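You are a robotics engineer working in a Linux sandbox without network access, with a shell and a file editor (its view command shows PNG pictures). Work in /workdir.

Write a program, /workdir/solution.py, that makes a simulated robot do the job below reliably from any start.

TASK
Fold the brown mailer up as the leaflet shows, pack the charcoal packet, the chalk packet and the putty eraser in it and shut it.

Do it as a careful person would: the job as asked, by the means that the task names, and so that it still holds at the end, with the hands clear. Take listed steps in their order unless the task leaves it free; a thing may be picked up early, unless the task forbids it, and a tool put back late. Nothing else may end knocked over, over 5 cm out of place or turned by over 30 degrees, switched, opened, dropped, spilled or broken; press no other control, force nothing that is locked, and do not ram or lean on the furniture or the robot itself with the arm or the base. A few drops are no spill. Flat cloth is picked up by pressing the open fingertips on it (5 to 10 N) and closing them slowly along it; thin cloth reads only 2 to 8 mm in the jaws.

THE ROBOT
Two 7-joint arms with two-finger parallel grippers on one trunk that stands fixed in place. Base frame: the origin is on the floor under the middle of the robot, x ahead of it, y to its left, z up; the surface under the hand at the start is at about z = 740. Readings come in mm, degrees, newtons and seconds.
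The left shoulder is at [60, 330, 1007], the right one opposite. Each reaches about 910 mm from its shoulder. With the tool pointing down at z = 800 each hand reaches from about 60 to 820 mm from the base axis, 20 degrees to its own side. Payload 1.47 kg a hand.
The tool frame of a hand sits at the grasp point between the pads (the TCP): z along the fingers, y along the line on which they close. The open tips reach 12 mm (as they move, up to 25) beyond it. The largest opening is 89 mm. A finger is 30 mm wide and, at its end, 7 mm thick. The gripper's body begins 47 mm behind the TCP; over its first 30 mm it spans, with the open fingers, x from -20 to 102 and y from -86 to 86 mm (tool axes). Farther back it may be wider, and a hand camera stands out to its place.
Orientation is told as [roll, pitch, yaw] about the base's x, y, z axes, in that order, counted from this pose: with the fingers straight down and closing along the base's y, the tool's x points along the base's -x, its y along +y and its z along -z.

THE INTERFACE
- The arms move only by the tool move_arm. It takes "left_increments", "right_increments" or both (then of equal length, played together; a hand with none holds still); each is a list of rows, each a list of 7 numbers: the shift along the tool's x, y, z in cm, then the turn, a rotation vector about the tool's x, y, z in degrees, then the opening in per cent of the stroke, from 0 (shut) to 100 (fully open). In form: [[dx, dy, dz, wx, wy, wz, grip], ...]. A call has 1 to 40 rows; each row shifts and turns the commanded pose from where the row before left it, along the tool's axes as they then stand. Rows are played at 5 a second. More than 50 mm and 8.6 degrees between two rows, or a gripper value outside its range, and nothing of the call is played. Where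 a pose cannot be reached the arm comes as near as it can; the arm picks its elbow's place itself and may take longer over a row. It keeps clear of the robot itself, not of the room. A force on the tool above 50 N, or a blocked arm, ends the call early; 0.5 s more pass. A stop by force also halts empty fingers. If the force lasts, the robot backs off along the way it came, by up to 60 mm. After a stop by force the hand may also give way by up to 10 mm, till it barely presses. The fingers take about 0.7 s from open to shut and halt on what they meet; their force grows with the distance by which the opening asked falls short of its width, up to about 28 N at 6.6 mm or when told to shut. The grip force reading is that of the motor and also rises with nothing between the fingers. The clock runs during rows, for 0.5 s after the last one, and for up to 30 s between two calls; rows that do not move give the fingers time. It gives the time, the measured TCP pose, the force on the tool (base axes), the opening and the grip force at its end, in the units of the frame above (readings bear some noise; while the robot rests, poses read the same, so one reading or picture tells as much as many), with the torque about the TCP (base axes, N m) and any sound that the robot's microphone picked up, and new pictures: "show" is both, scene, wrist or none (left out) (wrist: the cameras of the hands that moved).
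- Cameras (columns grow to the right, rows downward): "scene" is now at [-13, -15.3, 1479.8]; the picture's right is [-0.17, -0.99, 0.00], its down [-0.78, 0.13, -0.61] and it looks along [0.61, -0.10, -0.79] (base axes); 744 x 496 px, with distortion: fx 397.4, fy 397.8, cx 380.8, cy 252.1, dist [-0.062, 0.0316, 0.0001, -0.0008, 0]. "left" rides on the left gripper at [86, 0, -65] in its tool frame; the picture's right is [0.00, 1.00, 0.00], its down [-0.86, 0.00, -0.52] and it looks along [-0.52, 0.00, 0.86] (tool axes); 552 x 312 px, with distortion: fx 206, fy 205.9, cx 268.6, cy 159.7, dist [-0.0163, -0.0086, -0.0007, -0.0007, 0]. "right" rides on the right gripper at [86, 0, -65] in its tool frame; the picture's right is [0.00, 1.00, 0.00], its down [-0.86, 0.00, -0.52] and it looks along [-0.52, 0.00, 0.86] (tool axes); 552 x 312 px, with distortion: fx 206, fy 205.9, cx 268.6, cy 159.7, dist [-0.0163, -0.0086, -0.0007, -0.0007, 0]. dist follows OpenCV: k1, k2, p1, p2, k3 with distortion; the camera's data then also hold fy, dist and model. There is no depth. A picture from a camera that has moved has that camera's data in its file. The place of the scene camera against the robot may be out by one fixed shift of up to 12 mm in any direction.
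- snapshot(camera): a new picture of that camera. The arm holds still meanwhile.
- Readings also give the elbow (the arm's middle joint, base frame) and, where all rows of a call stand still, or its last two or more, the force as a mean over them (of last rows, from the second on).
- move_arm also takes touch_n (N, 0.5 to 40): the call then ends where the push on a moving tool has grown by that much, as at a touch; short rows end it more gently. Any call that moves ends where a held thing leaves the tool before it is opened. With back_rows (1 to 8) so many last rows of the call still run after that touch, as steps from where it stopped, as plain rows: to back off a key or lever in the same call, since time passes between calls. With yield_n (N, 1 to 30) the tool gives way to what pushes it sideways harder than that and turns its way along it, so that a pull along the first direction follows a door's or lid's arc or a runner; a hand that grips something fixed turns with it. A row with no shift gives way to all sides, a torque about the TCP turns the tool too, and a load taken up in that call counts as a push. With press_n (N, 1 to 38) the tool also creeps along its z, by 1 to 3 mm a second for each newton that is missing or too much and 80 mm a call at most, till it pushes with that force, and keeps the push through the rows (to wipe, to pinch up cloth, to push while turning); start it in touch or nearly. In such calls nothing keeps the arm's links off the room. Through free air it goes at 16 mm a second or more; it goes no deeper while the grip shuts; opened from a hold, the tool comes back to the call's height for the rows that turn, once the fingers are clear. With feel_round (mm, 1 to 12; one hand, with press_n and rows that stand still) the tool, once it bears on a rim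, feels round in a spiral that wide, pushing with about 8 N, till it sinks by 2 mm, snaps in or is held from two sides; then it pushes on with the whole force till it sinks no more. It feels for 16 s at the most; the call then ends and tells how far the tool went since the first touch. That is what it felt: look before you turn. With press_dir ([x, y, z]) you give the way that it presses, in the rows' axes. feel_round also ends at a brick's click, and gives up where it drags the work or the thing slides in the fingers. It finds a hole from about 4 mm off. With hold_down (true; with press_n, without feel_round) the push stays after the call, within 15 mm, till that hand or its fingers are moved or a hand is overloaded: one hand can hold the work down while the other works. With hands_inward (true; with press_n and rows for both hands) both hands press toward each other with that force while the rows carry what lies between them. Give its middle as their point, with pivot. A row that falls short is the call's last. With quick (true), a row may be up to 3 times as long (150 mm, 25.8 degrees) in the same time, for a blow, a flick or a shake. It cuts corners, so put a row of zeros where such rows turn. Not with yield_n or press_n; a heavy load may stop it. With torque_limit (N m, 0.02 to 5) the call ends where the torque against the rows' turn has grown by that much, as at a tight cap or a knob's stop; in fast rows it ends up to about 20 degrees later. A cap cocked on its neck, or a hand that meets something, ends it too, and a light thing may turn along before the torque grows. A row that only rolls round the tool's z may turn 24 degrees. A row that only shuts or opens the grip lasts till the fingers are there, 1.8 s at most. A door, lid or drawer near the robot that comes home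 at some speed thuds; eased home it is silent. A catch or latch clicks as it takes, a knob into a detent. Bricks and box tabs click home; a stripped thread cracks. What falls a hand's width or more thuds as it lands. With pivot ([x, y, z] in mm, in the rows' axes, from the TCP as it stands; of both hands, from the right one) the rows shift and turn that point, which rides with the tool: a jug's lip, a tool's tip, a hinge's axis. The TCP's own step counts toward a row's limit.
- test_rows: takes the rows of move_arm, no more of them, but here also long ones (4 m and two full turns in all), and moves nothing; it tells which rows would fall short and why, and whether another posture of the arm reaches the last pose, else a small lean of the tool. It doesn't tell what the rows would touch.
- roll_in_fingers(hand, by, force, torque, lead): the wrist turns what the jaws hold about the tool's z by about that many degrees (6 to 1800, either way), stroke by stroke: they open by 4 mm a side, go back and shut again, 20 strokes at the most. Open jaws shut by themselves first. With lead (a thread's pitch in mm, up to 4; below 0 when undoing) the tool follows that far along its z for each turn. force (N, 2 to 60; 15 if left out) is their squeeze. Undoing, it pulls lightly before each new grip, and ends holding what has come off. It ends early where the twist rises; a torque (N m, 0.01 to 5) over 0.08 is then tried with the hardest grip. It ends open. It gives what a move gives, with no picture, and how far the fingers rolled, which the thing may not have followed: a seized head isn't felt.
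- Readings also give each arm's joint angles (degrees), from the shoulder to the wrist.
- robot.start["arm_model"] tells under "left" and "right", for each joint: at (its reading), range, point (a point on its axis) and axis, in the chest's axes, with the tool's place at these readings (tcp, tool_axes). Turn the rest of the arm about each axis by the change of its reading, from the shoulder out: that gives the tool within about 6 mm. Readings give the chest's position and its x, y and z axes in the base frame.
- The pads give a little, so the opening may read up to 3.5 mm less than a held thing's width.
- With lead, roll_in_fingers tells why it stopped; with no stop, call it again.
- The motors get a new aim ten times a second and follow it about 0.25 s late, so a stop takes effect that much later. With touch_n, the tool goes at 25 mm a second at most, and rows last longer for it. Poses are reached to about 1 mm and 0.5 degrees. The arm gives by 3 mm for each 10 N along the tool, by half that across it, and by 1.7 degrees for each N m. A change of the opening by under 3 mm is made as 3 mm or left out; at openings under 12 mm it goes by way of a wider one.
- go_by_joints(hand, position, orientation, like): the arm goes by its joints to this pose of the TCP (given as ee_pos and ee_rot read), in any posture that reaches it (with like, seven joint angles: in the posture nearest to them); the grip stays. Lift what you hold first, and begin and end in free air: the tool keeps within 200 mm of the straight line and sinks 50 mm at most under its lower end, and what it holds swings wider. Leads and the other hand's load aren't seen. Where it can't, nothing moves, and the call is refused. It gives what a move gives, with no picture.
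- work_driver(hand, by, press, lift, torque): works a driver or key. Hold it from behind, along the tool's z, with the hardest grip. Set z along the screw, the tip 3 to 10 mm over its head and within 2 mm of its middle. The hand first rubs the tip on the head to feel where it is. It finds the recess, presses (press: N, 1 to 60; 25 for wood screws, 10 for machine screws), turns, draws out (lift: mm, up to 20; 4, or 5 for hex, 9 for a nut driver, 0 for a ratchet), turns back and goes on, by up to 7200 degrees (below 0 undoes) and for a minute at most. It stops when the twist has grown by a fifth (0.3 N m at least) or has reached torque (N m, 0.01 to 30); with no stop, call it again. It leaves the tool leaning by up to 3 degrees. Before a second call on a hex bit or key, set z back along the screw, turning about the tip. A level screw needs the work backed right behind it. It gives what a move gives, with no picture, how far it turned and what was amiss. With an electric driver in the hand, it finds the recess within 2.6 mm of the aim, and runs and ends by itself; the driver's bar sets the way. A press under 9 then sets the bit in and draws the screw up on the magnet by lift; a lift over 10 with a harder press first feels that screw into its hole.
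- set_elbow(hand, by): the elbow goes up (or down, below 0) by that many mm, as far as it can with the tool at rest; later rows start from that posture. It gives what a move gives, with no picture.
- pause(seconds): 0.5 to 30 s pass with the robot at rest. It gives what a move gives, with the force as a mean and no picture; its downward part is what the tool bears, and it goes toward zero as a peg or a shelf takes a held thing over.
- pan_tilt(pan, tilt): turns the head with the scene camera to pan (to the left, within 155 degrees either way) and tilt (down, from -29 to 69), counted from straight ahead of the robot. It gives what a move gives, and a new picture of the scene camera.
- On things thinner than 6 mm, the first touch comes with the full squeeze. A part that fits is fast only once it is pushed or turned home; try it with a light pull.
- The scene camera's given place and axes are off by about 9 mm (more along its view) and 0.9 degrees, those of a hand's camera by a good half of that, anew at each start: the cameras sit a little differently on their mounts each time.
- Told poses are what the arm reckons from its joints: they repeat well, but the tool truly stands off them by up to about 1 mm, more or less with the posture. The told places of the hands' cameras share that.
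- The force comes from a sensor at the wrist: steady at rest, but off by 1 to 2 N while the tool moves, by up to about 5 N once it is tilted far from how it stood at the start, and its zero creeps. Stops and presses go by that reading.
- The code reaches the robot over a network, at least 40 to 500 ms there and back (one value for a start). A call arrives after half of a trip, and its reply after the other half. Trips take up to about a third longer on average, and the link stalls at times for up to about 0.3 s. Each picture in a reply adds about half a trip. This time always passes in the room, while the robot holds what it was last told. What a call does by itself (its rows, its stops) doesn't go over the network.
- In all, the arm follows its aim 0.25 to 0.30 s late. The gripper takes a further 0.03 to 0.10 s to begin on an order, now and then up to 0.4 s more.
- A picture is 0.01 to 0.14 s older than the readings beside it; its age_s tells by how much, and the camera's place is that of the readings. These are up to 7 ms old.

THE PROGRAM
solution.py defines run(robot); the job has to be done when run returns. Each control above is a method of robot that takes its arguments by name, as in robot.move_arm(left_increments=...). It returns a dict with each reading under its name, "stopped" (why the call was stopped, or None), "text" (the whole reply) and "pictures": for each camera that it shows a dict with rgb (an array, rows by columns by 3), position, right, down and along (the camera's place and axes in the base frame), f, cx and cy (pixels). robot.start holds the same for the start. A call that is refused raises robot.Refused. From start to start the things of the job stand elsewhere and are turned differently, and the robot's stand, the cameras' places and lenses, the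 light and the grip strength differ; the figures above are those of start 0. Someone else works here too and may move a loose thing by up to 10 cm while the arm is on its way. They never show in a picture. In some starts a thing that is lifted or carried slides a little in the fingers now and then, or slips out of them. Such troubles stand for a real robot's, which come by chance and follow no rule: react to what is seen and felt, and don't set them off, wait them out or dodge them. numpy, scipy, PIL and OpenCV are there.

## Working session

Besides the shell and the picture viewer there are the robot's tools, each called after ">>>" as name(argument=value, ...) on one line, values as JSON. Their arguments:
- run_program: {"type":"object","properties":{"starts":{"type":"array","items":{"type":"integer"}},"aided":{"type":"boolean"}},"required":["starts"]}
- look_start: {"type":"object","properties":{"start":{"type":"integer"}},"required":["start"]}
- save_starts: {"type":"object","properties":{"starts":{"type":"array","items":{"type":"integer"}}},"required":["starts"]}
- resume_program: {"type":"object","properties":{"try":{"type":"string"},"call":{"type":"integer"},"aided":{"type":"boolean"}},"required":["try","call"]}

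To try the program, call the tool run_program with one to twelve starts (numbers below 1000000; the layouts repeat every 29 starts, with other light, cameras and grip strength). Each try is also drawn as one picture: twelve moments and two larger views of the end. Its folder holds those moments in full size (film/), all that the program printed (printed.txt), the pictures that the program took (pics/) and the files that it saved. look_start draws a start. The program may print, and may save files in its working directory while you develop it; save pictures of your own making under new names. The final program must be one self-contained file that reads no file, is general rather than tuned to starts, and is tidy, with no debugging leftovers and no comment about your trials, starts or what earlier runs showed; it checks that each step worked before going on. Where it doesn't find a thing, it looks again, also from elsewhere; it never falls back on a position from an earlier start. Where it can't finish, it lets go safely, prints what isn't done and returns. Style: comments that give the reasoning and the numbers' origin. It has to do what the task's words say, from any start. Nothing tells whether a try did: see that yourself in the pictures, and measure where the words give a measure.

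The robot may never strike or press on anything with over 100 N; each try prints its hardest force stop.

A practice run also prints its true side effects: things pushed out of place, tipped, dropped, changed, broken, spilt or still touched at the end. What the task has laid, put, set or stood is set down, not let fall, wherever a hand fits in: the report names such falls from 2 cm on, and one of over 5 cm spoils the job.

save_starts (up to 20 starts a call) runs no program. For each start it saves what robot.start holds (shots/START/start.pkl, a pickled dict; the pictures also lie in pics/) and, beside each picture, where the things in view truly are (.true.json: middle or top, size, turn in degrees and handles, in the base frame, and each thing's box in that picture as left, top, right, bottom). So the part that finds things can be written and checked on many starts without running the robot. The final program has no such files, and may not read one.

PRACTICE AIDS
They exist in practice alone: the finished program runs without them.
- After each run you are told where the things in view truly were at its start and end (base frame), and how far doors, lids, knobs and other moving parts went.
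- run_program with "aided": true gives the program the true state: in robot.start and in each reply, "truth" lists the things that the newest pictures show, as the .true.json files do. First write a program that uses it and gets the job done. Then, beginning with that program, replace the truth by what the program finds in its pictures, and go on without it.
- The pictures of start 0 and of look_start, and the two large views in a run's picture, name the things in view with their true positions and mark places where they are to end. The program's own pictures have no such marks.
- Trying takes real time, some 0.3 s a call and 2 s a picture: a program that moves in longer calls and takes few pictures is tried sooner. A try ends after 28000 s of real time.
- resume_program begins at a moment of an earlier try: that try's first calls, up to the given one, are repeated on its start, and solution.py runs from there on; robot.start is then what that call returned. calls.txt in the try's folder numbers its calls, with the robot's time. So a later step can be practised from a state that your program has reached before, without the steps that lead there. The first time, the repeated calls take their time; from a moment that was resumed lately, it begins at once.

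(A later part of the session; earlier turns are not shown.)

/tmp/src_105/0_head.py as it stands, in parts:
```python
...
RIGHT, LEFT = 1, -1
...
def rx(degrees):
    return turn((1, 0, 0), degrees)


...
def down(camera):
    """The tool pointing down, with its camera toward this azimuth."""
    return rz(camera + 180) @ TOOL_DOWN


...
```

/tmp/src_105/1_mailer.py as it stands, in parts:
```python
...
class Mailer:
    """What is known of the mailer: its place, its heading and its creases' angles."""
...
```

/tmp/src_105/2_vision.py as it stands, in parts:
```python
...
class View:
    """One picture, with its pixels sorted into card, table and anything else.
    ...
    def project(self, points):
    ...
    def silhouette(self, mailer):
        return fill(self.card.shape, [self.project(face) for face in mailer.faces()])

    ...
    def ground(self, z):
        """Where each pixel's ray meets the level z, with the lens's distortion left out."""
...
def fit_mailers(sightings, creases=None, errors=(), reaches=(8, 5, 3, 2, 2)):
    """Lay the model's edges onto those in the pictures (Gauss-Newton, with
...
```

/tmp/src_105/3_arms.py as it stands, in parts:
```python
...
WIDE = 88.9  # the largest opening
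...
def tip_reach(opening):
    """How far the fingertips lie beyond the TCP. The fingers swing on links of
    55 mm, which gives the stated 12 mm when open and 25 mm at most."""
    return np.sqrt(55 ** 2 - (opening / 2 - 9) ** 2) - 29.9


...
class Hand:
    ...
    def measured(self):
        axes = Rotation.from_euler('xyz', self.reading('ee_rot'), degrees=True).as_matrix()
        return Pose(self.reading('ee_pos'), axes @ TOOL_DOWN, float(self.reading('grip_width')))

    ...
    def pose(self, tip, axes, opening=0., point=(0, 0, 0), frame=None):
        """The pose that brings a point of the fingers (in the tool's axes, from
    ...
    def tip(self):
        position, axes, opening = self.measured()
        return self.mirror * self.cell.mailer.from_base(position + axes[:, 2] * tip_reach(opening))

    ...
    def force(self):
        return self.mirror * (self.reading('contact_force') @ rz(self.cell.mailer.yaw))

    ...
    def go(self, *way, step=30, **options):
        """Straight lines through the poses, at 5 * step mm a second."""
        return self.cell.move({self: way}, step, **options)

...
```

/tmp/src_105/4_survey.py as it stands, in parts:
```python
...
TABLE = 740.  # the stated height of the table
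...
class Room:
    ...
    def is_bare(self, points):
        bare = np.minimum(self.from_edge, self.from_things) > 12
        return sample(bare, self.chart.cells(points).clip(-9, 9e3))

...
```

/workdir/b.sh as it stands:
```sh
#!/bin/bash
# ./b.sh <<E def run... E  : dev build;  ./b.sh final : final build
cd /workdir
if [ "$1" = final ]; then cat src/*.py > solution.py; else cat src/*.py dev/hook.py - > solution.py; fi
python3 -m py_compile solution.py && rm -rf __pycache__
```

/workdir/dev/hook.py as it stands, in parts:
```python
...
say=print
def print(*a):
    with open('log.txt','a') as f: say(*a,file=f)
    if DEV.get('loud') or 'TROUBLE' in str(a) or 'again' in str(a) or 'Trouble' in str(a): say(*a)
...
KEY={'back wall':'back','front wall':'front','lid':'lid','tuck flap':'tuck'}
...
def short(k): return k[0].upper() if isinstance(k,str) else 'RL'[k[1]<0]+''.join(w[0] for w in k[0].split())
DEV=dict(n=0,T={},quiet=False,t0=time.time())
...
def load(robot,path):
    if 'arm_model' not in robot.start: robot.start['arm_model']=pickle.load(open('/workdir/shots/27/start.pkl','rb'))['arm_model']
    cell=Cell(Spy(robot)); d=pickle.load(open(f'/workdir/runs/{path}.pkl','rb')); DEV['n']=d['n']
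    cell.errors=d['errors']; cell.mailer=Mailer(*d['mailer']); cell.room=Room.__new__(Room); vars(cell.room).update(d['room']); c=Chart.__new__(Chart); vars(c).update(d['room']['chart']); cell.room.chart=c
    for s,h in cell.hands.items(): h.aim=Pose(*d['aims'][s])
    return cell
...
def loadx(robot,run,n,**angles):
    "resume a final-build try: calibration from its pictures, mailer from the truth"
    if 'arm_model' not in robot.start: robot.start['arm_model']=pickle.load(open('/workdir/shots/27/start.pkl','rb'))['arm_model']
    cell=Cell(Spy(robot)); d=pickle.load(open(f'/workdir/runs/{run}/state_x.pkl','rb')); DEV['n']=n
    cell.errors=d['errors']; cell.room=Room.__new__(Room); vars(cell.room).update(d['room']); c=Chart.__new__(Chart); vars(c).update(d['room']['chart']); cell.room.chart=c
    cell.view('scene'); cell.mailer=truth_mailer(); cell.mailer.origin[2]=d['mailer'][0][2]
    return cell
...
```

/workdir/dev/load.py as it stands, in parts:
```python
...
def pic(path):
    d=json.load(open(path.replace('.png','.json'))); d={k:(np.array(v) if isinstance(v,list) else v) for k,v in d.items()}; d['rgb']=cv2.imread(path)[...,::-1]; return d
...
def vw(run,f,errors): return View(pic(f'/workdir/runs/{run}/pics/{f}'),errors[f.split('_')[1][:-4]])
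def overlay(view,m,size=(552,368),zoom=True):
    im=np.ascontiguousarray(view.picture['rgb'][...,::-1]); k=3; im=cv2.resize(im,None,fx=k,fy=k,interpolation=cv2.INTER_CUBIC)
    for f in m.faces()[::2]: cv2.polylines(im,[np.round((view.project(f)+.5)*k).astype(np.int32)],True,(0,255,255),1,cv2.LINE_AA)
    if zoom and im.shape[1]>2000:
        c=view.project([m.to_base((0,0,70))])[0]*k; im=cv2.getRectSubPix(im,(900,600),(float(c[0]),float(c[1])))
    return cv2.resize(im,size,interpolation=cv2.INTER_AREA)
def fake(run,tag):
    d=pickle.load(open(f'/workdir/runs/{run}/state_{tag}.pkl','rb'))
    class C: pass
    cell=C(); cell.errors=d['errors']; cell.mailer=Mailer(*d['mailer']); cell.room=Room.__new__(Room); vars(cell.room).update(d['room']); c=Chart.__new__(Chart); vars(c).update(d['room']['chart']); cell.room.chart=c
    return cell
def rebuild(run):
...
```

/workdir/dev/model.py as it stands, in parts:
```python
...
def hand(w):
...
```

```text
truly, at the start (base frame, mm): brown mailer middle [302.0, 156.0, 741.0], turned -81.0 degrees; charcoal packet middle [409.0, -200.0, 757.0], turned 105.0 degrees; brown mailer inside top [306.0, 156.0, 743.0], turned -81.0 degrees; chalk packet middle [494.0, -184.0, 757.0], turned 101.0 degrees; putty eraser middle [574.0, -168.0, 757.0], turned 98.0 degrees; goods board middle [490.0, -184.0, 750.0], turned 101.0 degrees; brown mailer lid middle [474.0, 184.0, 741.0], turned to -0.0 degrees (shut 90.0, open 0.0); brown mailer left lid wing middle [455.0, 291.0, 741.0], turned to 0.0 degrees (shut 90.0, open 0.0); brown mailer back wall middle [389.0, 170.0, 741.0], turned to -0.0 degrees (shut 90.0, open 0.0); brown mailer tuck flap middle [555.0, 197.0, 741.0], turned to -0.0 degrees (shut 90.0, open 0.0); brown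 mailer left back ear middle [369.0, 281.0, 741.0], turned to 0.0 degrees (shut 90.0, open 0.0); brown mailer right lid wing middle [490.0, 76.0, 741.0], turned to 0.0 degrees (shut 90.0, open 0.0); brown mailer right back ear middle [405.0, 58.0, 741.0], turned to 0.0 degrees (shut 90.0, open 0.0); brown mailer left outer wall middle [281.0, 284.0, 741.0], turned to -0.0 degrees (shut 90.0, open 0.0); brown mailer left wall top middle [274.0, 323.0, 741.0], turned to 0.0 degrees (shut 90.0, open 0.0); mailer leaflet middle [767.0, 168.0, 873.0], turned -89.0 degrees
truly, at the end (base frame, mm): brown mailer right wall top middle [424.0, 77.0, 815.0], turned to 88.2 degrees (shut 90.0, open 0.0); brown mailer left wall top middle [423.0, 257.0, 814.0], turned to 92.4 degrees (shut 90.0, open 0.0); brown mailer right outer wall middle [424.0, 74.0, 778.0], turned to 89.6 degrees (shut 90.0, open 0.0); brown mailer right lid wing middle [426.0, 87.0, 786.0], turned to 93.3 degrees (shut 90.0, open 0.0); brown mailer left outer wall middle [423.0, 261.0, 778.0], turned to 89.6 degrees (shut 90.0, open 0.0); brown mailer left inner wall middle [423.0, 254.0, 779.0], turned to 87.1 degrees (shut 90.0, open 0.0); goods board middle [490.0, -184.0, 750.0], turned 101.0 degrees; brown mailer lid middle [423.0, 167.0, 812.0], turned to 91.4 degrees (shut 90.0, open 0.0); brown mailer front wall middle [371.0, 167.0, 778.0], turned to 89.3 degrees (shut 90.0, open 0.0); brown mailer back wall middle [474.0, 167.0, 778.0], turned to 91.0 degrees (shut 90.0, open 0.0)
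truly, parts that move: brown mailer lid turns from 90 (shut) to 0 (open) degrees: -0 at the start, -2.6 to 91.5 on the way, 91.4 at the end; brown mailer left lid wing turns from 90 (shut) to 0 (open) degrees: 0 at the start, -6.1 to 154 on the way, 91.5 at the end; brown mailer back wall turns from 90 (shut) to 0 (open) degrees: -0 at the start, -0 to 91.1 on the way, 91 at the end; brown mailer tuck flap turns from 90 (shut) to 0 (open) degrees: -0 at the start, -0 to 131.2 on the way, 88.3 at the end; brown mailer left back ear turns from 90 (shut) to 0 (open) degrees: 0 at the start, -1.3 to 137.5 on the way, 89.5 at the end; brown mailer right lid wing turns from 90 (shut) to 0 (open) degrees: 0 at the start, 0 to 156.9 on the way, 93.3 at the end; brown mailer right back ear turns from 90 (shut) to 0 (open) degrees: 0 at the start, -3.7 to 137.5 on the way, 89.5 at the end; brown mailer left outer wall turns from 90 (shut) to 0 (open) degrees: -0 at the start, -0 to 90.3 on the way, 89.6 at the end
The mailer is folded, packed and shut.

start 1230: the program ran to its end; ended at 1095 s after 533 calls; force stops 0; side effects: none; picture: runs/105_start1230/film.png
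truly, at the start (base frame, mm): brown mailer middle [378.0, 192.0, 741.0], turned -107.0 degrees; charcoal packet middle [419.0, -176.0, 757.0], turned 7.0 degrees; brown mailer inside top [381.0, 190.0, 743.0], turned -107.0 degrees; chalk packet middle [424.0, -261.0, 757.0], turned 3.0 degrees; putty eraser middle [429.0, -343.0, 757.0], turned 0.0 degrees; goods board middle [424.0, -257.0, 750.0], turned 3.0 degrees; brown mailer right outer wall middle [340.0, 67.0, 741.0], turned to -0.0 degrees (shut 90.0, open 0.0); brown mailer back wall middle [462.0, 166.0, 741.0], turned to -0.0 degrees (shut 90.0, open 0.0); brown mailer right back ear middle [427.0, 59.0, 741.0], turned to 0.0 degrees (shut 90.0, open 0.0); brown mailer front wall middle [294.0, 217.0, 741.0], turned to 0.0 degrees (shut 90.0, open 0.0); brown mailer right front ear middle [262.0, 109.0, 741.0], turned to -0.0 degrees (shut 90.0, open 0.0); brown mailer right wall top middle [328.0, 29.0, 741.0], turned to 0.0 degrees (shut 90.0, open 0.0); brown mailer right inner wall middle [317.0, -8.0, 741.0], turned to 0.0 degrees (shut 90.0, open 0.0); brown mailer right lid wing middle [512.0, 37.0, 741.0], turned to 0.0 degrees (shut 90.0, open 0.0); brown mailer lid middle [544.0, 141.0, 741.0], turned to -0.0 degrees (shut 90.0, open 0.0); brown mailer left outer wall middle [415.0, 316.0, 741.0], turned to -0.0 degrees (shut 90.0, open 0.0)
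truly, at the end (base frame, mm): brown mailer middle [429.0, 131.0, 741.0], turned -91.0 degrees; brown mailer right wall top middle [428.0, 41.0, 815.0], turned to 88.1 degrees (shut 90.0, open 0.0); brown mailer left wall top middle [430.0, 221.0, 814.0], turned to 92.2 degrees (shut 90.0, open 0.0); brown mailer right outer wall middle [428.0, 38.0, 778.0], turned to 89.6 degrees (shut 90.0, open 0.0); brown mailer left outer wall middle [430.0, 225.0, 778.0], turned to 89.6 degrees (shut 90.0, open 0.0); goods board middle [424.0, -257.0, 750.0], turned 3.0 degrees; brown mailer left inner wall middle [430.0, 217.0, 779.0], turned to 87.2 degrees (shut 90.0, open 0.0); brown mailer lid middle [429.0, 131.0, 812.0], turned to 91.4 degrees (shut 90.0, open 0.0); brown mailer front wall middle [377.0, 132.0, 778.0], turned to 89.3 degrees (shut 90.0, open 0.0); brown mailer back wall middle [480.0, 130.0, 778.0], turned to 91.0 degrees (shut 90.0, open 0.0)
truly, parts that move: brown mailer right outer wall turns from 90 (shut) to 0 (open) degrees: -0 at the start, -0 to 90.3 on the way, 89.6 at the end; brown mailer back wall turns from 90 (shut) to 0 (open) degrees: -0 at the start, -0 to 91.1 on the way, 91 at the end; brown mailer right back ear turns from 90 (shut) to 0 (open) degrees: 0 at the start, -3.7 to 136.5 on the way, 89.5 at the end; brown mailer front wall turns from 90 (shut) to 0 (open) degrees: 0 at the start, 0 to 133.8 on the way, 89.3 at the end; brown mailer right front ear turns from 90 (shut) to 0 (open) degrees: -0 at the start, -0.3 to 147.7 on the way, 89.5 at the end; brown mailer right wall top turns from 90 (shut) to 0 (open) degrees: 0 at the start, -0.3 to 98.7 on the way, 88.1 at the end; brown mailer right inner wall turns from 90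 (shut) to 0 (open) degrees: 0 at the start, 0 to 108.8 on the way, 91.3 at the end; brown mailer right lid wing turns from 90 (shut) to 0 (open) degrees: 0 at the start, 0 to 163.1 on the way, 97 at the end
The mailer is folded, packed and shut.

start 1260: the program ran to its end; ended at 1005 s after 538 calls; force stops 0; side effects: none; picture: runs/105_start1260/film.png
truly, at the start (base frame, mm): brown mailer middle [516.0, 256.0, 741.0], turned -101.0 degrees; charcoal packet middle [566.0, -188.0, 757.0], turned 136.0 degrees; brown mailer inside top [520.0, 256.0, 743.0], turned -101.0 degrees; chalk packet middle [630.0, -130.0, 757.0], turned 132.0 degrees; putty eraser middle [690.0, -74.0, 757.0], turned 129.0 degrees; brown mailer front wall middle [430.0, 274.0, 741.0], turned to -0.0 degrees (shut 90.0, open 0.0); brown mailer left outer wall middle [542.0, 384.0, 741.0], turned to -0.0 degrees (shut 90.0, open 0.0); brown mailer left front ear middle [454.0, 384.0, 741.0], turned to -0.0 degrees (shut 90.0, open 0.0); brown mailer left wall top middle [550.0, 423.0, 741.0], turned to 0.0 degrees (shut 90.0, open 0.0); brown mailer back wall middle [603.0, 239.0, 741.0], turned to -0.0 degrees (shut 90.0, open 0.0); brown mailer left back ear middle [624.0, 350.0, 741.0], turned to 0.0 degrees (shut 90.0, open 0.0); brown mailer left inner wall middle [558.0, 461.0, 741.0], turned to 0.0 degrees (shut 90.0, open 0.0); brown mailer right inner wall middle [475.0, 52.0, 741.0], turned to 0.0 degrees (shut 90.0, open 0.0); brown mailer right front ear middle [409.0, 163.0, 741.0], turned to -0.0 degrees (shut 90.0, open 0.0); goods board middle [627.0, -132.0, 750.0], turned 132.0 degrees; brown mailer right outer wall middle [491.0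, 129.0, 741.0], turned to -0.0 degrees (shut 90.0, open 0.0)
truly, at the end (base frame, mm): brown mailer middle [437.0, 199.0, 741.0], turned -81.0 degrees; brown mailer right wall top middle [451.0, 109.0, 815.0], turned to 88.2 degrees (shut 90.0, open 0.0); brown mailer left wall top middle [423.0, 288.0, 814.0], turned to 91.6 degrees (shut 90.0, open 0.0); brown mailer right outer wall middle [451.0, 106.0, 778.0], turned to 89.6 degrees (shut 90.0, open 0.0); brown mailer left outer wall middle [423.0, 291.0, 778.0], turned to 89.6 degrees (shut 90.0, open 0.0); brown mailer left inner wall middle [424.0, 284.0, 779.0], turned to 87.8 degrees (shut 90.0, open 0.0); brown mailer lid middle [437.0, 199.0, 812.0], turned to 91.4 degrees (shut 90.0, open 0.0); brown mailer front wall middle [386.0, 191.0, 778.0], turned to 89.3 degrees (shut 90.0, open 0.0); goods board middle [627.0, -132.0, 750.0], turned 132.0 degrees; brown mailer back wall middle [487.0, 206.0, 778.0], turned to 91.0 degrees (shut 90.0, open 0.0)
truly, parts that move: brown mailer front wall turns from 90 (shut) to 0 (open) degrees: -0 at the start, -0 to 133.8 on the way, 89.3 at the end; brown mailer left outer wall turns from 90 (shut) to 0 (open) degrees: -0 at the start, -0 to 90.3 on the way, 89.6 at the end; brown mailer left front ear turns from 90 (shut) to 0 (open) degrees: -0 at the start, -0 to 139.3 on the way, 89.5 at the end; brown mailer left wall top turns from 90 (shut) to 0 (open) degrees: 0 at the start, -0.1 to 99.5 on the way, 91.6 at the end; brown mailer back wall turns from 90 (shut) to 0 (open) degrees: -0 at the start, -0 to 91.1 on the way, 91 at the end; brown mailer left back ear turns from 90 (shut) to 0 (open) degrees: 0 at the start, -1.1 to 136.4 on the way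, 89.4 at the end; brown mailer left inner wall turns from 90 (shut) to 0 (open) degrees: 0 at the start, 0 to 98.7 on the way, 87.8 at the end; brown mailer right inner wall turns from 90 (shut) to 0 (open) degrees: 0 at the start, 0 to 109.9 on the way, 91.3 at the end
The mailer is folded, packed and shut.

start 1290: the program ran to its end; ended at 984 s after 553 calls; force stops 0; side effects: none; picture: runs/105_start1290/film.png
truly, at the start (base frame, mm): brown mailer middle [368.0, 105.0, 741.0], turned -100.0 degrees; charcoal packet middle [606.0, -259.0, 757.0], turned -80.0 degrees; brown mailer inside top [372.0, 105.0, 743.0], turned -100.0 degrees; chalk packet middle [521.0, -269.0, 757.0], turned -83.0 degrees; putty eraser middle [439.0, -279.0, 757.0], turned -87.0 degrees; brown mailer back wall middle [455.0, 89.0, 741.0], turned to -0.0 degrees (shut 90.0, open 0.0); brown mailer right back ear middle [433.0, -21.0, 741.0], turned to 0.0 degrees (shut 90.0, open 0.0); brown mailer right outer wall middle [345.0, -23.0, 741.0], turned to -0.0 degrees (shut 90.0, open 0.0); brown mailer right wall top middle [338.0, -62.0, 741.0], turned to 0.0 degrees (shut 90.0, open 0.0); brown mailer front wall middle [282.0, 121.0, 741.0], turned to 0.0 degrees (shut 90.0, open 0.0); brown mailer right front ear middle [263.0, 10.0, 741.0], turned to -0.0 degrees (shut 90.0, open 0.0); brown mailer lid middle [540.0, 74.0, 741.0], turned to -0.0 degrees (shut 90.0, open 0.0); brown mailer right lid wing middle [519.0, -33.0, 741.0], turned to 0.0 degrees (shut 90.0, open 0.0); brown mailer right inner wall middle [330.0, -100.0, 741.0], turned to 0.0 degrees (shut 90.0, open 0.0); brown mailer left back ear middle [474.0, 200.0, 741.0],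 turned to 0.0 degrees (shut 90.0, open 0.0); brown mailer left outer wall middle [392.0, 233.0, 741.0], turned to -0.0 degrees (shut 90.0, open 0.0)
truly, at the end (base frame, mm): brown mailer middle [433.0, 121.0, 741.0], turned -91.0 degrees; brown mailer right wall top middle [432.0, 31.0, 815.0], turned to 87.6 degrees (shut 90.0, open 0.0); brown mailer left wall top middle [435.0, 211.0, 814.0], turned to 92.4 degrees (shut 90.0, open 0.0); brown mailer right outer wall middle [432.0, 27.0, 778.0], turned to 89.6 degrees (shut 90.0, open 0.0); brown mailer left outer wall middle [435.0, 214.0, 778.0], turned to 89.6 degrees (shut 90.0, open 0.0); brown mailer left inner wall middle [435.0, 207.0, 779.0], turned to 87.1 degrees (shut 90.0, open 0.0); brown mailer lid middle [434.0, 121.0, 812.0], turned to 91.4 degrees (shut 90.0, open 0.0); goods board middle [525.0, -269.0, 750.0], turned -83.0 degrees; brown mailer front wall middle [382.0, 122.0, 778.0], turned to 89.3 degrees (shut 90.0, open 0.0); brown mailer back wall middle [484.0, 120.0, 778.0], turned to 91.0 degrees (shut 90.0, open 0.0)
truly, parts that move: brown mailer back wall turns from 90 (shut) to 0 (open) degrees: -0 at the start, -0 to 91.1 on the way, 91 at the end; brown mailer right back ear turns from 90 (shut) to 0 (open) degrees: 0 at the start, -3.9 to 135.6 on the way, 89.4 at the end; brown mailer right outer wall turns from 90 (shut) to 0 (open) degrees: -0 at the start, -0 to 90.3 on the way, 89.6 at the end; brown mailer right wall top turns from 90 (shut) to 0 (open) degrees: 0 at the start, -0.3 to 98.2 on the way, 87.6 at the end; brown mailer front wall turns from 90 (shut) to 0 (open) degrees: 0 at the start, 0 to 132.6 on the way, 89.3 at the end; brown mailer right front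 ear turns from 90 (shut) to 0 (open) degrees: -0 at the start, -0 to 144.8 on the way, 89.5 at the end; brown mailer lid turns from 90 (shut) to 0 (open) degrees: -0 at the start, -2.3 to 91.5 on the way, 91.4 at the end; brown mailer right lid wing turns from 90 (shut) to 0 (open) degrees: 0 at the start, 0 to 161.4 on the way, 96.2 at the end
The chalk packet: the fingers do not get down beside it. Trying again.
The mailer is folded, packed and shut.

start 1323: the program ran to its end; ended at 981 s after 521 calls; force stops 0; side effects: none; picture: runs/105_start1323/film.png
truly, at the start (base frame, mm): brown mailer middle [382.0, 70.0, 741.0], turned -107.0 degrees; charcoal packet middle [571.0, -184.0, 757.0], turned -6.0 degrees; brown mailer inside top [386.0, 68.0, 743.0], turned -107.0 degrees; chalk packet middle [557.0, -269.0, 757.0], turned -9.0 degrees; putty eraser middle [544.0, -350.0, 757.0], turned -13.0 degrees; brown mailer back wall middle [466.0, 44.0, 741.0], turned to -0.0 degrees (shut 90.0, open 0.0); brown mailer left back ear middle [497.0, 153.0, 741.0], turned to 0.0 degrees (shut 90.0, open 0.0); brown mailer left outer wall middle [419.0, 194.0, 741.0], turned to -0.0 degrees (shut 90.0, open 0.0); brown mailer lid middle [549.0, 19.0, 741.0], turned to -0.0 degrees (shut 90.0, open 0.0); goods board middle [558.0, -265.0, 750.0], turned -9.0 degrees; brown mailer left lid wing middle [579.0, 124.0, 741.0], turned to 0.0 degrees (shut 90.0, open 0.0); brown mailer left wall top middle [431.0, 232.0, 741.0], turned to 0.0 degrees (shut 90.0, open 0.0); brown mailer right back ear middle [432.0, -63.0, 741.0], turned to 0.0 degrees (shut 90.0, open 0.0); brown mailer front wall middle [298.0, 95.0, 741.0], turned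 to -0.0 degrees (shut 90.0, open 0.0); brown mailer left front ear middle [331.0, 202.0, 741.0], turned to -0.0 degrees (shut 90.0, open 0.0); brown mailer left inner wall middle [442.0, 269.0, 741.0], turned to 0.0 degrees (shut 90.0, open 0.0)
truly, at the end (base frame, mm): brown mailer right wall top middle [428.0, 40.0, 815.0], turned to 89.5 degrees (shut 90.0, open 0.0); brown mailer left wall top middle [430.0, 220.0, 814.0], turned to 91.3 degrees (shut 90.0, open 0.0); brown mailer right outer wall middle [428.0, 37.0, 778.0], turned to 89.6 degrees (shut 90.0, open 0.0); brown mailer left outer wall middle [430.0, 224.0, 778.0], turned to 89.6 degrees (shut 90.0, open 0.0); brown mailer left inner wall middle [430.0, 216.0, 779.0], turned to 88.2 degrees (shut 90.0, open 0.0); brown mailer lid middle [430.0, 130.0, 812.0], turned to 91.4 degrees (shut 90.0, open 0.0); goods board middle [558.0, -265.0, 750.0], turned -9.0 degrees; brown mailer front wall middle [377.0, 131.0, 778.0], turned to 89.3 degrees (shut 90.0, open 0.0); brown mailer back wall middle [480.0, 130.0, 778.0], turned to 91.0 degrees (shut 90.0, open 0.0)
truly, parts that move: brown mailer back wall turns from 90 (shut) to 0 (open) degrees: -0 at the start, -0 to 91.1 on the way, 91 at the end; brown mailer left back ear turns from 90 (shut) to 0 (open) degrees: 0 at the start, -1.2 to 135.4 on the way, 89.5 at the end; brown mailer left outer wall turns from 90 (shut) to 0 (open) degrees: -0 at the start, -0 to 90.3 on the way, 89.6 at the end; brown mailer lid turns from 90 (shut) to 0 (open) degrees: -0 at the start, -2.4 to 91.5 on the way, 91.4 at the end; brown mailer left lid wing turns from 90 (shut) to 0 (open) degrees: 0 at the start, -6.3 to 159.9 on the way, 95.2 at the end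; brown mailer left wall top turns from 90 (shut) to 0 (open) degrees: 0 at the start, 0 to 99.5 on the way, 91.3 at the end; brown mailer right back ear turns from 90 (shut) to 0 (open) degrees: 0 at the start, -3.7 to 139.7 on the way, 89.4 at the end; brown mailer front wall turns from 90 (shut) to 0 (open) degrees: -0 at the start, -0 to 134 on the way, 89.3 at the end
The chalk packet: it has moved. Trying again.
The mailer is folded, packed and shut.

start 1353: the program ran to its end; ended at 934 s after 536 calls; force stops 0; side effects: none; picture: runs/105_start1353/film.png
truly, at the start (base frame, mm): brown mailer middle [357.0, 189.0, 741.0], turned -72.0 degrees; charcoal packet middle [483.0, -201.0, 757.0], turned 7.0 degrees; brown mailer inside top [361.0, 190.0, 743.0], turned -72.0 degrees; chalk packet middle [488.0, -287.0, 757.0], turned 3.0 degrees; putty eraser middle [493.0, -369.0, 757.0], turned 0.0 degrees; goods board middle [488.0, -283.0, 750.0], turned 3.0 degrees; brown mailer right outer wall middle [397.0, 65.0, 741.0], turned to -0.0 degrees (shut 90.0, open 0.0); brown mailer right front ear middle [309.0, 55.0, 741.0], turned to -0.0 degrees (shut 90.0, open 0.0); brown mailer front wall middle [274.0, 162.0, 741.0], turned to -0.0 degrees (shut 90.0, open 0.0); brown mailer right back ear middle [474.0, 108.0, 741.0], turned to 0.0 degrees (shut 90.0, open 0.0); brown mailer right wall top middle [409.0, 27.0, 741.0], turned to 0.0 degrees (shut 90.0, open 0.0); brown mailer back wall middle [441.0, 216.0, 741.0], turned to -0.0 degrees (shut 90.0, open 0.0); brown mailer right inner wall middle [421.0, -10.0, 741.0], turned to 0.0 degrees (shut 90.0, open 0.0); brown mailer right lid wing middle [556.0, 138.0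, 741.0], turned to 0.0 degrees (shut 90.0, open 0.0); brown mailer lid middle [523.0, 242.0, 741.0], turned to -0.0 degrees (shut 90.0, open 0.0); brown mailer left front ear middle [241.0, 270.0, 741.0], turned to -0.0 degrees (shut 90.0, open 0.0)
truly, at the end (base frame, mm): brown mailer right wall top middle [400.0, 57.0, 815.0], turned to 88.4 degrees (shut 90.0, open 0.0); brown mailer left wall top middle [431.0, 235.0, 814.0], turned to 91.8 degrees (shut 90.0, open 0.0); brown mailer right outer wall middle [399.0, 54.0, 778.0], turned to 89.6 degrees (shut 90.0, open 0.0); brown mailer right lid wing middle [404.0, 67.0, 786.0], turned to 95.1 degrees (shut 90.0, open 0.0); brown mailer left outer wall middle [431.0, 238.0, 778.0], turned to 89.6 degrees (shut 90.0, open 0.0); brown mailer left inner wall middle [430.0, 231.0, 779.0], turned to 87.7 degrees (shut 90.0, open 0.0); brown mailer lid middle [416.0, 146.0, 813.0], turned to 91.1 degrees (shut 90.0, open 0.0); goods board middle [488.0, -283.0, 750.0], turned 3.0 degrees; brown mailer front wall middle [364.0, 155.0, 778.0], turned to 89.3 degrees (shut 90.0, open 0.0)
truly, parts that move: brown mailer right outer wall turns from 90 (shut) to 0 (open) degrees: -0 at the start, -0 to 90.3 on the way, 89.6 at the end; brown mailer right front ear turns from 90 (shut) to 0 (open) degrees: -0 at the start, -0 to 149 on the way, 89.5 at the end; brown mailer front wall turns from 90 (shut) to 0 (open) degrees: -0 at the start, -0 to 134.1 on the way, 89.3 at the end; brown mailer right back ear turns from 90 (shut) to 0 (open) degrees: 0 at the start, -3.7 to 136.1 on the way, 89.4 at the end; brown mailer right wall top turns from 90 (shut) to 0 (open) degrees: 0 at the start, -0.3 to 99 on the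 way, 88.4 at the end; brown mailer back wall turns from 90 (shut) to 0 (open) degrees: -0 at the start, -0 to 91.1 on the way, 91 at the end; brown mailer right inner wall turns from 90 (shut) to 0 (open) degrees: 0 at the start, 0 to 109.1 on the way, 91 at the end; brown mailer right lid wing turns from 90 (shut) to 0 (open) degrees: 0 at the start, 0 to 159.4 on the way, 95.1 at the end
The mailer is folded, packed and shut.
```

```bash
cd /workdir; tail -32 runs/105_start1078/calls.txt | cut -c1-220; ls runs/105_start1078/pics | grep png | tail -22; ls runs/105_start1078 runs/105_start1078/film
```

```text
500 1088.2 s snapshot
501 1093.2 s move_arm
502 1101.0 s move_arm
503 1106.0 s move_arm
504 1108.7 s move_arm
505 1110.0 s move_arm
506 1112.4 s move_arm
507 1113.6 s go_by_joints
508 1114.0 s test_rows
509 1116.6 s move_arm
510 1117.0 s snapshot
511 1117.6 s snapshot
512 1118.2 s snapshot
513 1120.2 s move_arm
514 1122.4 s move_arm
515 1123.7 s go_by_joints
516 1124.0 s test_rows
517 1127.1 s move_arm
518 1127.5 s snapshot
519 1128.1 s snapshot
520 1128.7 s snapshot
521 1130.9 s move_arm
522 1135.3 s move_arm
523 1137.0 s move_arm
524 1139.3 s move_arm
525 1141.5 s go_by_joints
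526 1141.9 s test_rows
527 1143.7 s move_arm
528 1144.2 s snapshot
529 1144.8 s snapshot
530 1145.4 s snapshot
531 1147.4 s move_arm
472_left.png
492_scene.png
493_right.png
494_left.png
500_scene.png
501_right.png
502_left.png
522_scene.png
523_right.png
524_left.png
530_scene.png
531_right.png
532_left.png
542_scene.png
543_right.png
544_left.png
550_scene.png
551_right.png
552_left.png
560_scene.png
561_right.png
562_left.png
runs/105_start1078:
calls.txt
film
film.png
pics
printed.txt
solution.py

runs/105_start1078/film:
00_0s.png
01_77s.png
02_157s.png
03_335s.png
04_450s.png
05_562s.png
06_696s.png
07_793s.png
08_923s.png
09_1011s.png
10_1087s.png
11_1148s.png
```

View /workdir/runs/105_start1078/film.png

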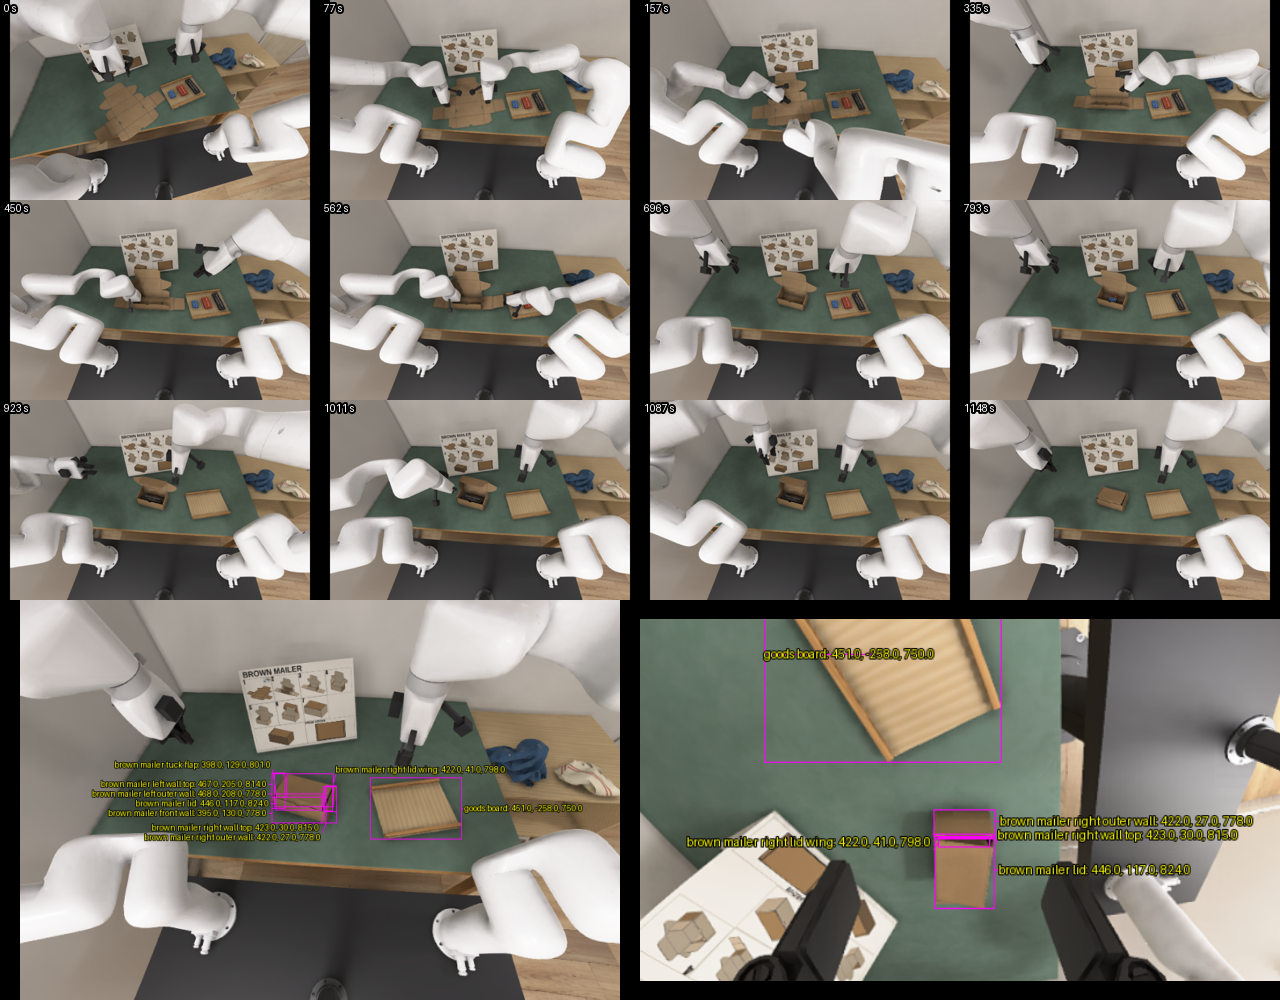

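```bash
cd /workdir && cat > /tmp/a.py <<'E'
exec(open('/workdir/dev/load.py').read())
run='105_start1078'; cell=rebuild(run); E=cell.errors
base={'front':89.3,'back':91,'tuck':112}
for s in(1,-1): base.update({('outer',s):90,('top',s):88,('inner',s):92,('front ear',s):90,('back ear',s):90,('wing',s):94})
m=Mailer((447,117,740),-104,{**base,'lid':78})
ims=[]
for fs in(('542_scene.png','543_right.png','544_left.png'),('550_scene.png','551_right.png','552_left.png'),('560_scene.png','561_right.png','562_left.png')):
    V=[vw(run,f,E) for f in fs]
    f=fit_mailers([(m,V)],{'lid':10}); g=f.mailers[0]; print(fs[0],g.origin,round(g.yaw,1),round(g.angles['lid'],1),f.count,round(f.spread,2),{k:round(v,2) for k,v in f.sigma.items()})
    ims.append(np.hstack([overlay(v,g,(480,300)) for v in V]))
cv2.imwrite('/tmp/o.png',np.vstack(ims))
ev=[v.card*cell.room.is_bare(v.ground(TABLE))-v.table for v in V] if getattr(cell,'room',None) else None
c=fake(run,'x'); ev=[v.card*c.room.is_bare(v.ground(TABLE))-v.table for v in V]
for start in (90,78):
    g=fit_mailers([(Mailer(m.origin,m.yaw,{**base,'lid':start}),V)]).mailers[0]
    print(start,g.origin,[(a,[int((v.silhouette(Mailer(g.origin,g.yaw,{**base,'lid':a}))*e).sum()) for v,e in zip(V,ev)]) for a in(90,80,70)])
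E
python3 /tmp/a.py
```

```text
542_scene.png [445.  117.2 740. ] -104.6 74.3 578 0.28 {'x': np.float64(0.14), 'y': np.float64(0.2), 'yaw': np.float64(0.13), 'lid': np.float64(0.38)}
550_scene.png [445.9 117.4 740. ] -104.5 74.4 482 0.34 {'x': np.float64(0.13), 'y': np.float64(0.18), 'yaw': np.float64(0.12), 'lid': np.float64(0.5)}
560_scene.png [445.1 117.  740. ] -104.2 76.8 510 0.32 {'x': np.float64(0.15), 'y': np.float64(0.21), 'yaw': np.float64(0.14), 'lid': np.float64(0.52)}
90 [445.4 116.9 740. ] [(90, [3348, 5923, 3392]), (80, [3348, 5938, 3392]), (70, [3345, 5844, 3359])]
78 [445.1 117.1 740. ] [(90, [3346, 5931, 3391]), (80, [3346, 5949, 3391]), (70, [3343, 5849, 3366])]
```

View /tmp/o.png

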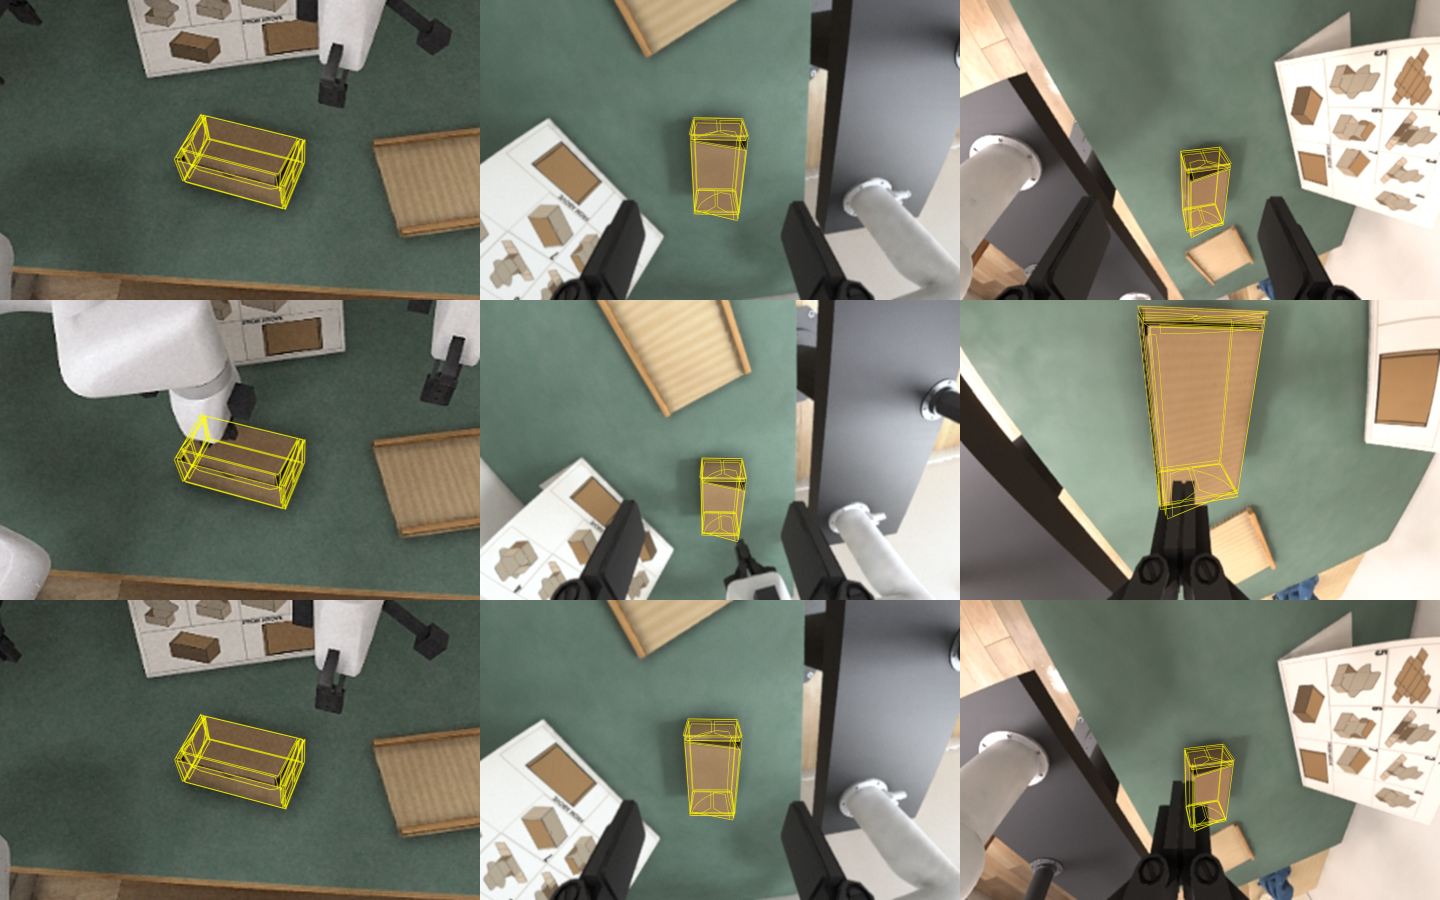

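```bash
cd /workdir && for r in runs/105_*; do echo -n "$r: "; tail -12 $r/calls.txt | head -4 | awk '{printf "%.1f ", $2-p; p=$2}' ; echo; done; ./b.sh <<'E'
def run(robot):
    DEV['aided']=True; DEV['loud']=True
    cell=loadx(robot,'105_start1078',520); hand=cell.hands[LEFT]
    def tell(tag):
        A={}
        for cam in('scene','right','left'): A.update({KEY[k]:t['now'] for t in cell.robot.snapshot(camera=cam)['truth'] for k in[t['name'].replace('brown mailer ','')] if k in KEY})
        say(tag,hand.tip(),hand.force(),{short(k):A.get(k) for k in('lid','tuck','back','front',('wing',1),('wing',-1))})
    def fingertip(w): return hand.pose((0,-33,w),rx(12)@down(0))
    hand.aim=hand.measured()._replace(opening=0); tell('start')
    hand.go(fingertip(160),fingertip(120),step=10)
    r=hand.go(fingertip(70),step=3,touch_n=8); say(cell.reply['text'][-400:],hand.tip(),hand.force())
    hand.go(fingertip(120),step=10); tell('after')
    for w in (90,84,80,78,76,74,72,70):
        hand.go(fingertip(w),fingertip(w),fingertip(w),step=3); tell(f'w{w}')
    hand.go(fingertip(120),step=10); tell('after')
E
```

```text
runs/105_start1016: 1026.8 2.0 4.1 1.5 
runs/105_start1047: 992.5 1.8 4.0 1.5 
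runs/105_start1078: 1128.7 2.2 4.4 1.7 
runs/105_start1108: 973.0 1.9 4.1 1.5 
runs/105_start1139: 951.7 2.0 4.3 1.6 
runs/105_start1170: 1061.8 2.2 4.4 1.7 
runs/105_start1200: 974.7 1.9 4.3 1.6 
runs/105_start1230: 1077.5 2.2 4.6 1.6 
runs/105_start1260: 988.9 1.9 4.4 1.5 
runs/105_start1290: 969.5 1.8 4.3 1.6 
runs/105_start1323: 965.5 1.9 4.3 1.6 
runs/105_start1353: 921.0 1.7 4.0 1.4 
```

>>> resume_program(try="105_start1078", call=520, aided=true)

```text
start 1078: the program ran to its end; ended at 1152 s after 46 calls; force stops 1, the hardest at 54 N; side effects: mailer flap is still touched; picture: runs/106_start1078/film.png
truly, at the start (base frame, mm): brown mailer middle [346.0, 113.0, 741.0], turned -64.0 degrees; charcoal packet middle [468.0, -338.0, 757.0], turned -164.0 degrees; brown mailer inside top [350.0, 115.0, 743.0], turned -64.0 degrees; chalk packet middle [450.0, -254.0, 757.0], turned -168.0 degrees; putty eraser middle [432.0, -174.0, 757.0], turned -171.0 degrees; goods board middle [451.0, -258.0, 750.0], turned -168.0 degrees; brown mailer back wall middle [425.0, 152.0, 741.0], turned to -0.0 degrees (shut 90.0, open 0.0); brown mailer right outer wall middle [404.0, -3.0, 741.0], turned to -0.0 degrees (shut 90.0, open 0.0); brown mailer right back ear middle [474.0, 50.0, 741.0], turned to 0.0 degrees (shut 90.0, open 0.0); brown mailer front wall middle [267.0, 75.0, 741.0], turned to -0.0 degrees (shut 90.0, open 0.0); brown mailer right inner wall middle [438.0, -74.0, 741.0], turned to 0.0 degrees (shut 90.0, open 0.0); brown mailer right front ear middle [318.0, -26.0, 741.0], turned to -0.0 degrees (shut 90.0, open 0.0); brown mailer right wall top middle [421.0, -39.0, 741.0], turned to 0.0 degrees (shut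 90.0, open 0.0); brown mailer left back ear middle [374.0, 253.0, 741.0], turned to 0.0 degrees (shut 90.0, open 0.0); brown mailer lid middle [503.0, 190.0, 741.0], turned to -0.0 degrees (shut 90.0, open 0.0); brown mailer left outer wall middle [289.0, 230.0, 741.0], turned to -0.0 degrees (shut 90.0, open 0.0)
truly, at the end (base frame, mm): brown mailer middle [478.0, 163.0, 742.0], turned -104.0 degrees; charcoal packet middle [501.0, 141.0, 776.0], turned -104.0 degrees; chalk packet middle [474.0, 135.0, 751.0], turned 154.0 degrees; putty eraser middle [467.0, 138.0, 767.0], turned -104.0 degrees; brown mailer tuck flap middle [412.0, 180.0, 873.0], turned to -0.7 degrees (shut 90.0, open 0.0); brown mailer lid middle [484.0, 161.0, 836.0], turned to 64.0 degrees (shut 90.0, open 0.0); brown mailer front wall middle [429.0, 176.0, 778.0], turned to 90.7 degrees (shut 90.0, open 0.0); brown mailer left wall top middle [500.0, 250.0, 814.0], turned to 94.9 degrees (shut 90.0, open 0.0); brown mailer right wall top middle [456.0, 76.0, 814.0], turned to 94.9 degrees (shut 90.0, open 0.0); brown mailer left lid wing middle [514.0, 266.0, 841.0], turned to -11.9 degrees (shut 90.0, open 0.0); brown mailer right lid wing middle [461.0, 56.0, 841.0], turned to -12.0 degrees (shut 90.0, open 0.0); brown mailer back wall middle [528.0, 150.0, 778.0], turned to 90.1 degrees (shut 90.0, open 0.0); brown mailer left inner wall middle [499.0, 247.0, 778.0], turned to 84.5 degrees (shut 90.0, open 0.0); brown mailer left outer wall middle [501.0, 254.0, 778.0], turned to 89.6 degrees (shut 90.0, open 0.0); brown mailer right outer wall middle [455.0, 72.0, 778.0], turned to 89.6 degrees (shut 90.0, open 0.0); goods board middle [451.0, -258.0, 750.0], turned -168.0 degrees
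truly, parts that move: brown mailer back wall turns from 90 (shut) to 0 (open) degrees: -0 at the start, -0 to 91 on the way, 90.1 at the end; brown mailer right outer wall turns from 90 (shut) to 0 (open) degrees: -0 at the start, -0 to 90.3 on the way, 89.6 at the end; brown mailer right back ear turns from 90 (shut) to 0 (open) degrees: 0 at the start, -5 to 136.5 on the way, 89.5 at the end; brown mailer front wall turns from 90 (shut) to 0 (open) degrees: -0 at the start, -0 to 134.1 on the way, 90.7 at the end; brown mailer right inner wall turns from 90 (shut) to 0 (open) degrees: 0 at the start, 0 to 109.6 on the way, 84.6 at the end; brown mailer right front ear turns from 90 (shut) to 0 (open) degrees: -0 at the start, -0 to 150.2 on the way, 89.5 at the end; brown mailer right wall top turns from 90 (shut) to 0 (open) degrees: 0 at the start, -0.3 to 98.3 on the way, 94.9 at the end; brown mailer left back ear turns from 90 (shut) to 0 (open) degrees: 0 at the start, -1.1 to 136.4 on the way, 89.5 at the end
start [-53.1 -55.6 160.6] [ 0.9 -0.9 -0.9] {'L': 53.2, 'T': 0.5, 'B': 90.3, 'F': 90.6, 'Rw': -8.3, 'Lw': -8.3}
.0]
left joints allow a turn about the tool's z of: [320.0, -60.0]
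chest position: [0.2, -0.0, 1007.1]
chest axes: [[1.0, 0.0, 0.0001], [0.0, 1.0, 0.0], [-0.0001, 0.0, 1.0]]
head pan, tilt: [5.0, 58.0]
stops so far: 1, the hardest at 54 N
stopped in row 17 (left hand): the force on the tool changed by as much as was asked; the commanded pose now lies on the row's line, as far along as the tool got [ -1.  -32.7  77.9] [ 1.  -1.2  1.5]
after [  0.8 -33.4 120.4] [ 1.3 -0.2 -0.8] {'L': 63.9, 'T': -0.3, 'B': 90.4, 'F': 90.6, 'Rw': -10.0, 'Lw': -10.0}
w90 [  0.2 -33.3  90.8] [ 1.  -1.2  1.1] {'L': 80.4, 'T': -0.3, 'B': 90.4, 'F': 90.6, 'Rw': -19.7, 'Lw': -19.7}
w84 [  0.2 -33.2  84.8] [ 0.7 -1.4  1.2] {'L': 84.2, 'T': -0.3, 'B': 90.4, 'F': 90.6, 'Rw': -22.2, 'Lw': -22.1}
w80 [  0.5 -33.   81.3] [ 1.1 -1.   1.8] {'L': 86.6, 'T': -0.3, 'B': 90.4, 'F': 90.6, 'Rw': -23.6, 'Lw': -23.6}
w78 [  0.3 -33.1  78.9] [ 0.9 -1.4  1.8] {'L': 88.0, 'T': -0.3, 'B': 90.5, 'F': 90.6, 'Rw': -24.6, 'Lw': -24.6}
w76 [  0.2 -33.   77.6] [ 1.7 -2.4  3.9] {'L': 88.8, 'T': -0.3, 'B': 90.5, 'F': 90.6, 'Rw': -25.1, 'Lw': -25.1}
w74 [  0.2 -33.   77.5] [ 2.5 -3.6  6.9] {'L': 88.8, 'T': -0.3, 'B': 90.4, 'F': 90.6, 'Rw': -25.1, 'Lw': -25.1}
w72 [  0.2 -32.9  77.2] [ 3.6 -5.8 11.7] {'L': 88.9, 'T': -0.3, 'B': 90.3, 'F': 90.6, 'Rw': -25.1, 'Lw': -25.1}
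w70 [  0.1 -32.5  77.1] [ 4.6 -7.6 16.8] {'L': 89.2, 'T': -0.7, 'B': 90.1, 'F': 90.7, 'Rw': -25.1, 'Lw': -25.1}
after [  0.9 -32.7 120.8] [ 1.1 -0.9 -0.6] {'L': 64.0, 'T': -0.7, 'B': 90.1, 'F': 90.7, 'Rw': -12.0, 'Lw': -11.9}
```

```bash
cd /workdir; cat > /tmp/b.py <<'E'
exec(open('/workdir/dev/load.py').read())
P=pic('/workdir/runs/105_start1078/pics/561_right.png')
base={'front':89.3,'back':91,'tuck':100}
for s in(1,-1): base.update({('outer',s):90,('top',s):88,('inner',s):92,('front ear',s):90,('back ear',s):90,('wing',s):94})
for tip,axes,name in(((150,0,290),down(0),'now'),((150,60,290),down(0),'d0'),((150,100,290),down(0),'d0'),((100,100,250),down(0),'d0'),((60,100,230),down(0),'d0'),((100,70,220),down(30),'d30'),((60,100,180),down(0),'d0'),((120,130,290),down(20),'d20')):
    pos=np.array(tip)-axes[:,2]*tip_reach(WIDE); cam=pos+axes@(86,0,-65)
    p=dict(P,position=cam,right=axes@(0,1,0),down=axes@(-.86,0,-.52),along=axes@(-.52,0,.86)); v=View(p,np.zeros(6))
    S=[v.silhouette(Mailer((0,0,0),0,{**base,'lid':a})).sum() for a in(91,86,82,78,70)]
    print(name,tip,[int(s)-int(S[0]) for s in S],v.project([(-82,-46,97),(82,-46,97)]).round().tolist())
E
python3 /tmp/b.py
```

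```text
now (150, 0, 290) [0, 0, 5, 54, 167] [[292.0, 228.0], [299.0, 154.0]]
d0 (150, 60, 290) [0, 0, 46, 159, 322] [[323.0, 228.0], [338.0, 154.0]]
d0 (150, 100, 290) [0, 5, 152, 274, 569] [[344.0, 228.0], [364.0, 154.0]]
d0 (100, 100, 250) [0, 7, 233, 502, 999] [[357.0, 227.0], [387.0, 135.0]]
d0 (60, 100, 230) [0, 2, 386, 753, 1494] [[368.0, 219.0], [407.0, 108.0]]
d30 (100, 70, 220) [0, 52, 330, 605, 1248] [[274.0, 256.0], [342.0, 186.0]]
d0 (60, 100, 180) [0, 126, 705, 1412, 2769] [[384.0, 249.0], [441.0, 126.0]]
d20 (120, 130, 290) [0, 19, 173, 356, 722] [[317.0, 234.0], [364.0, 170.0]]
```

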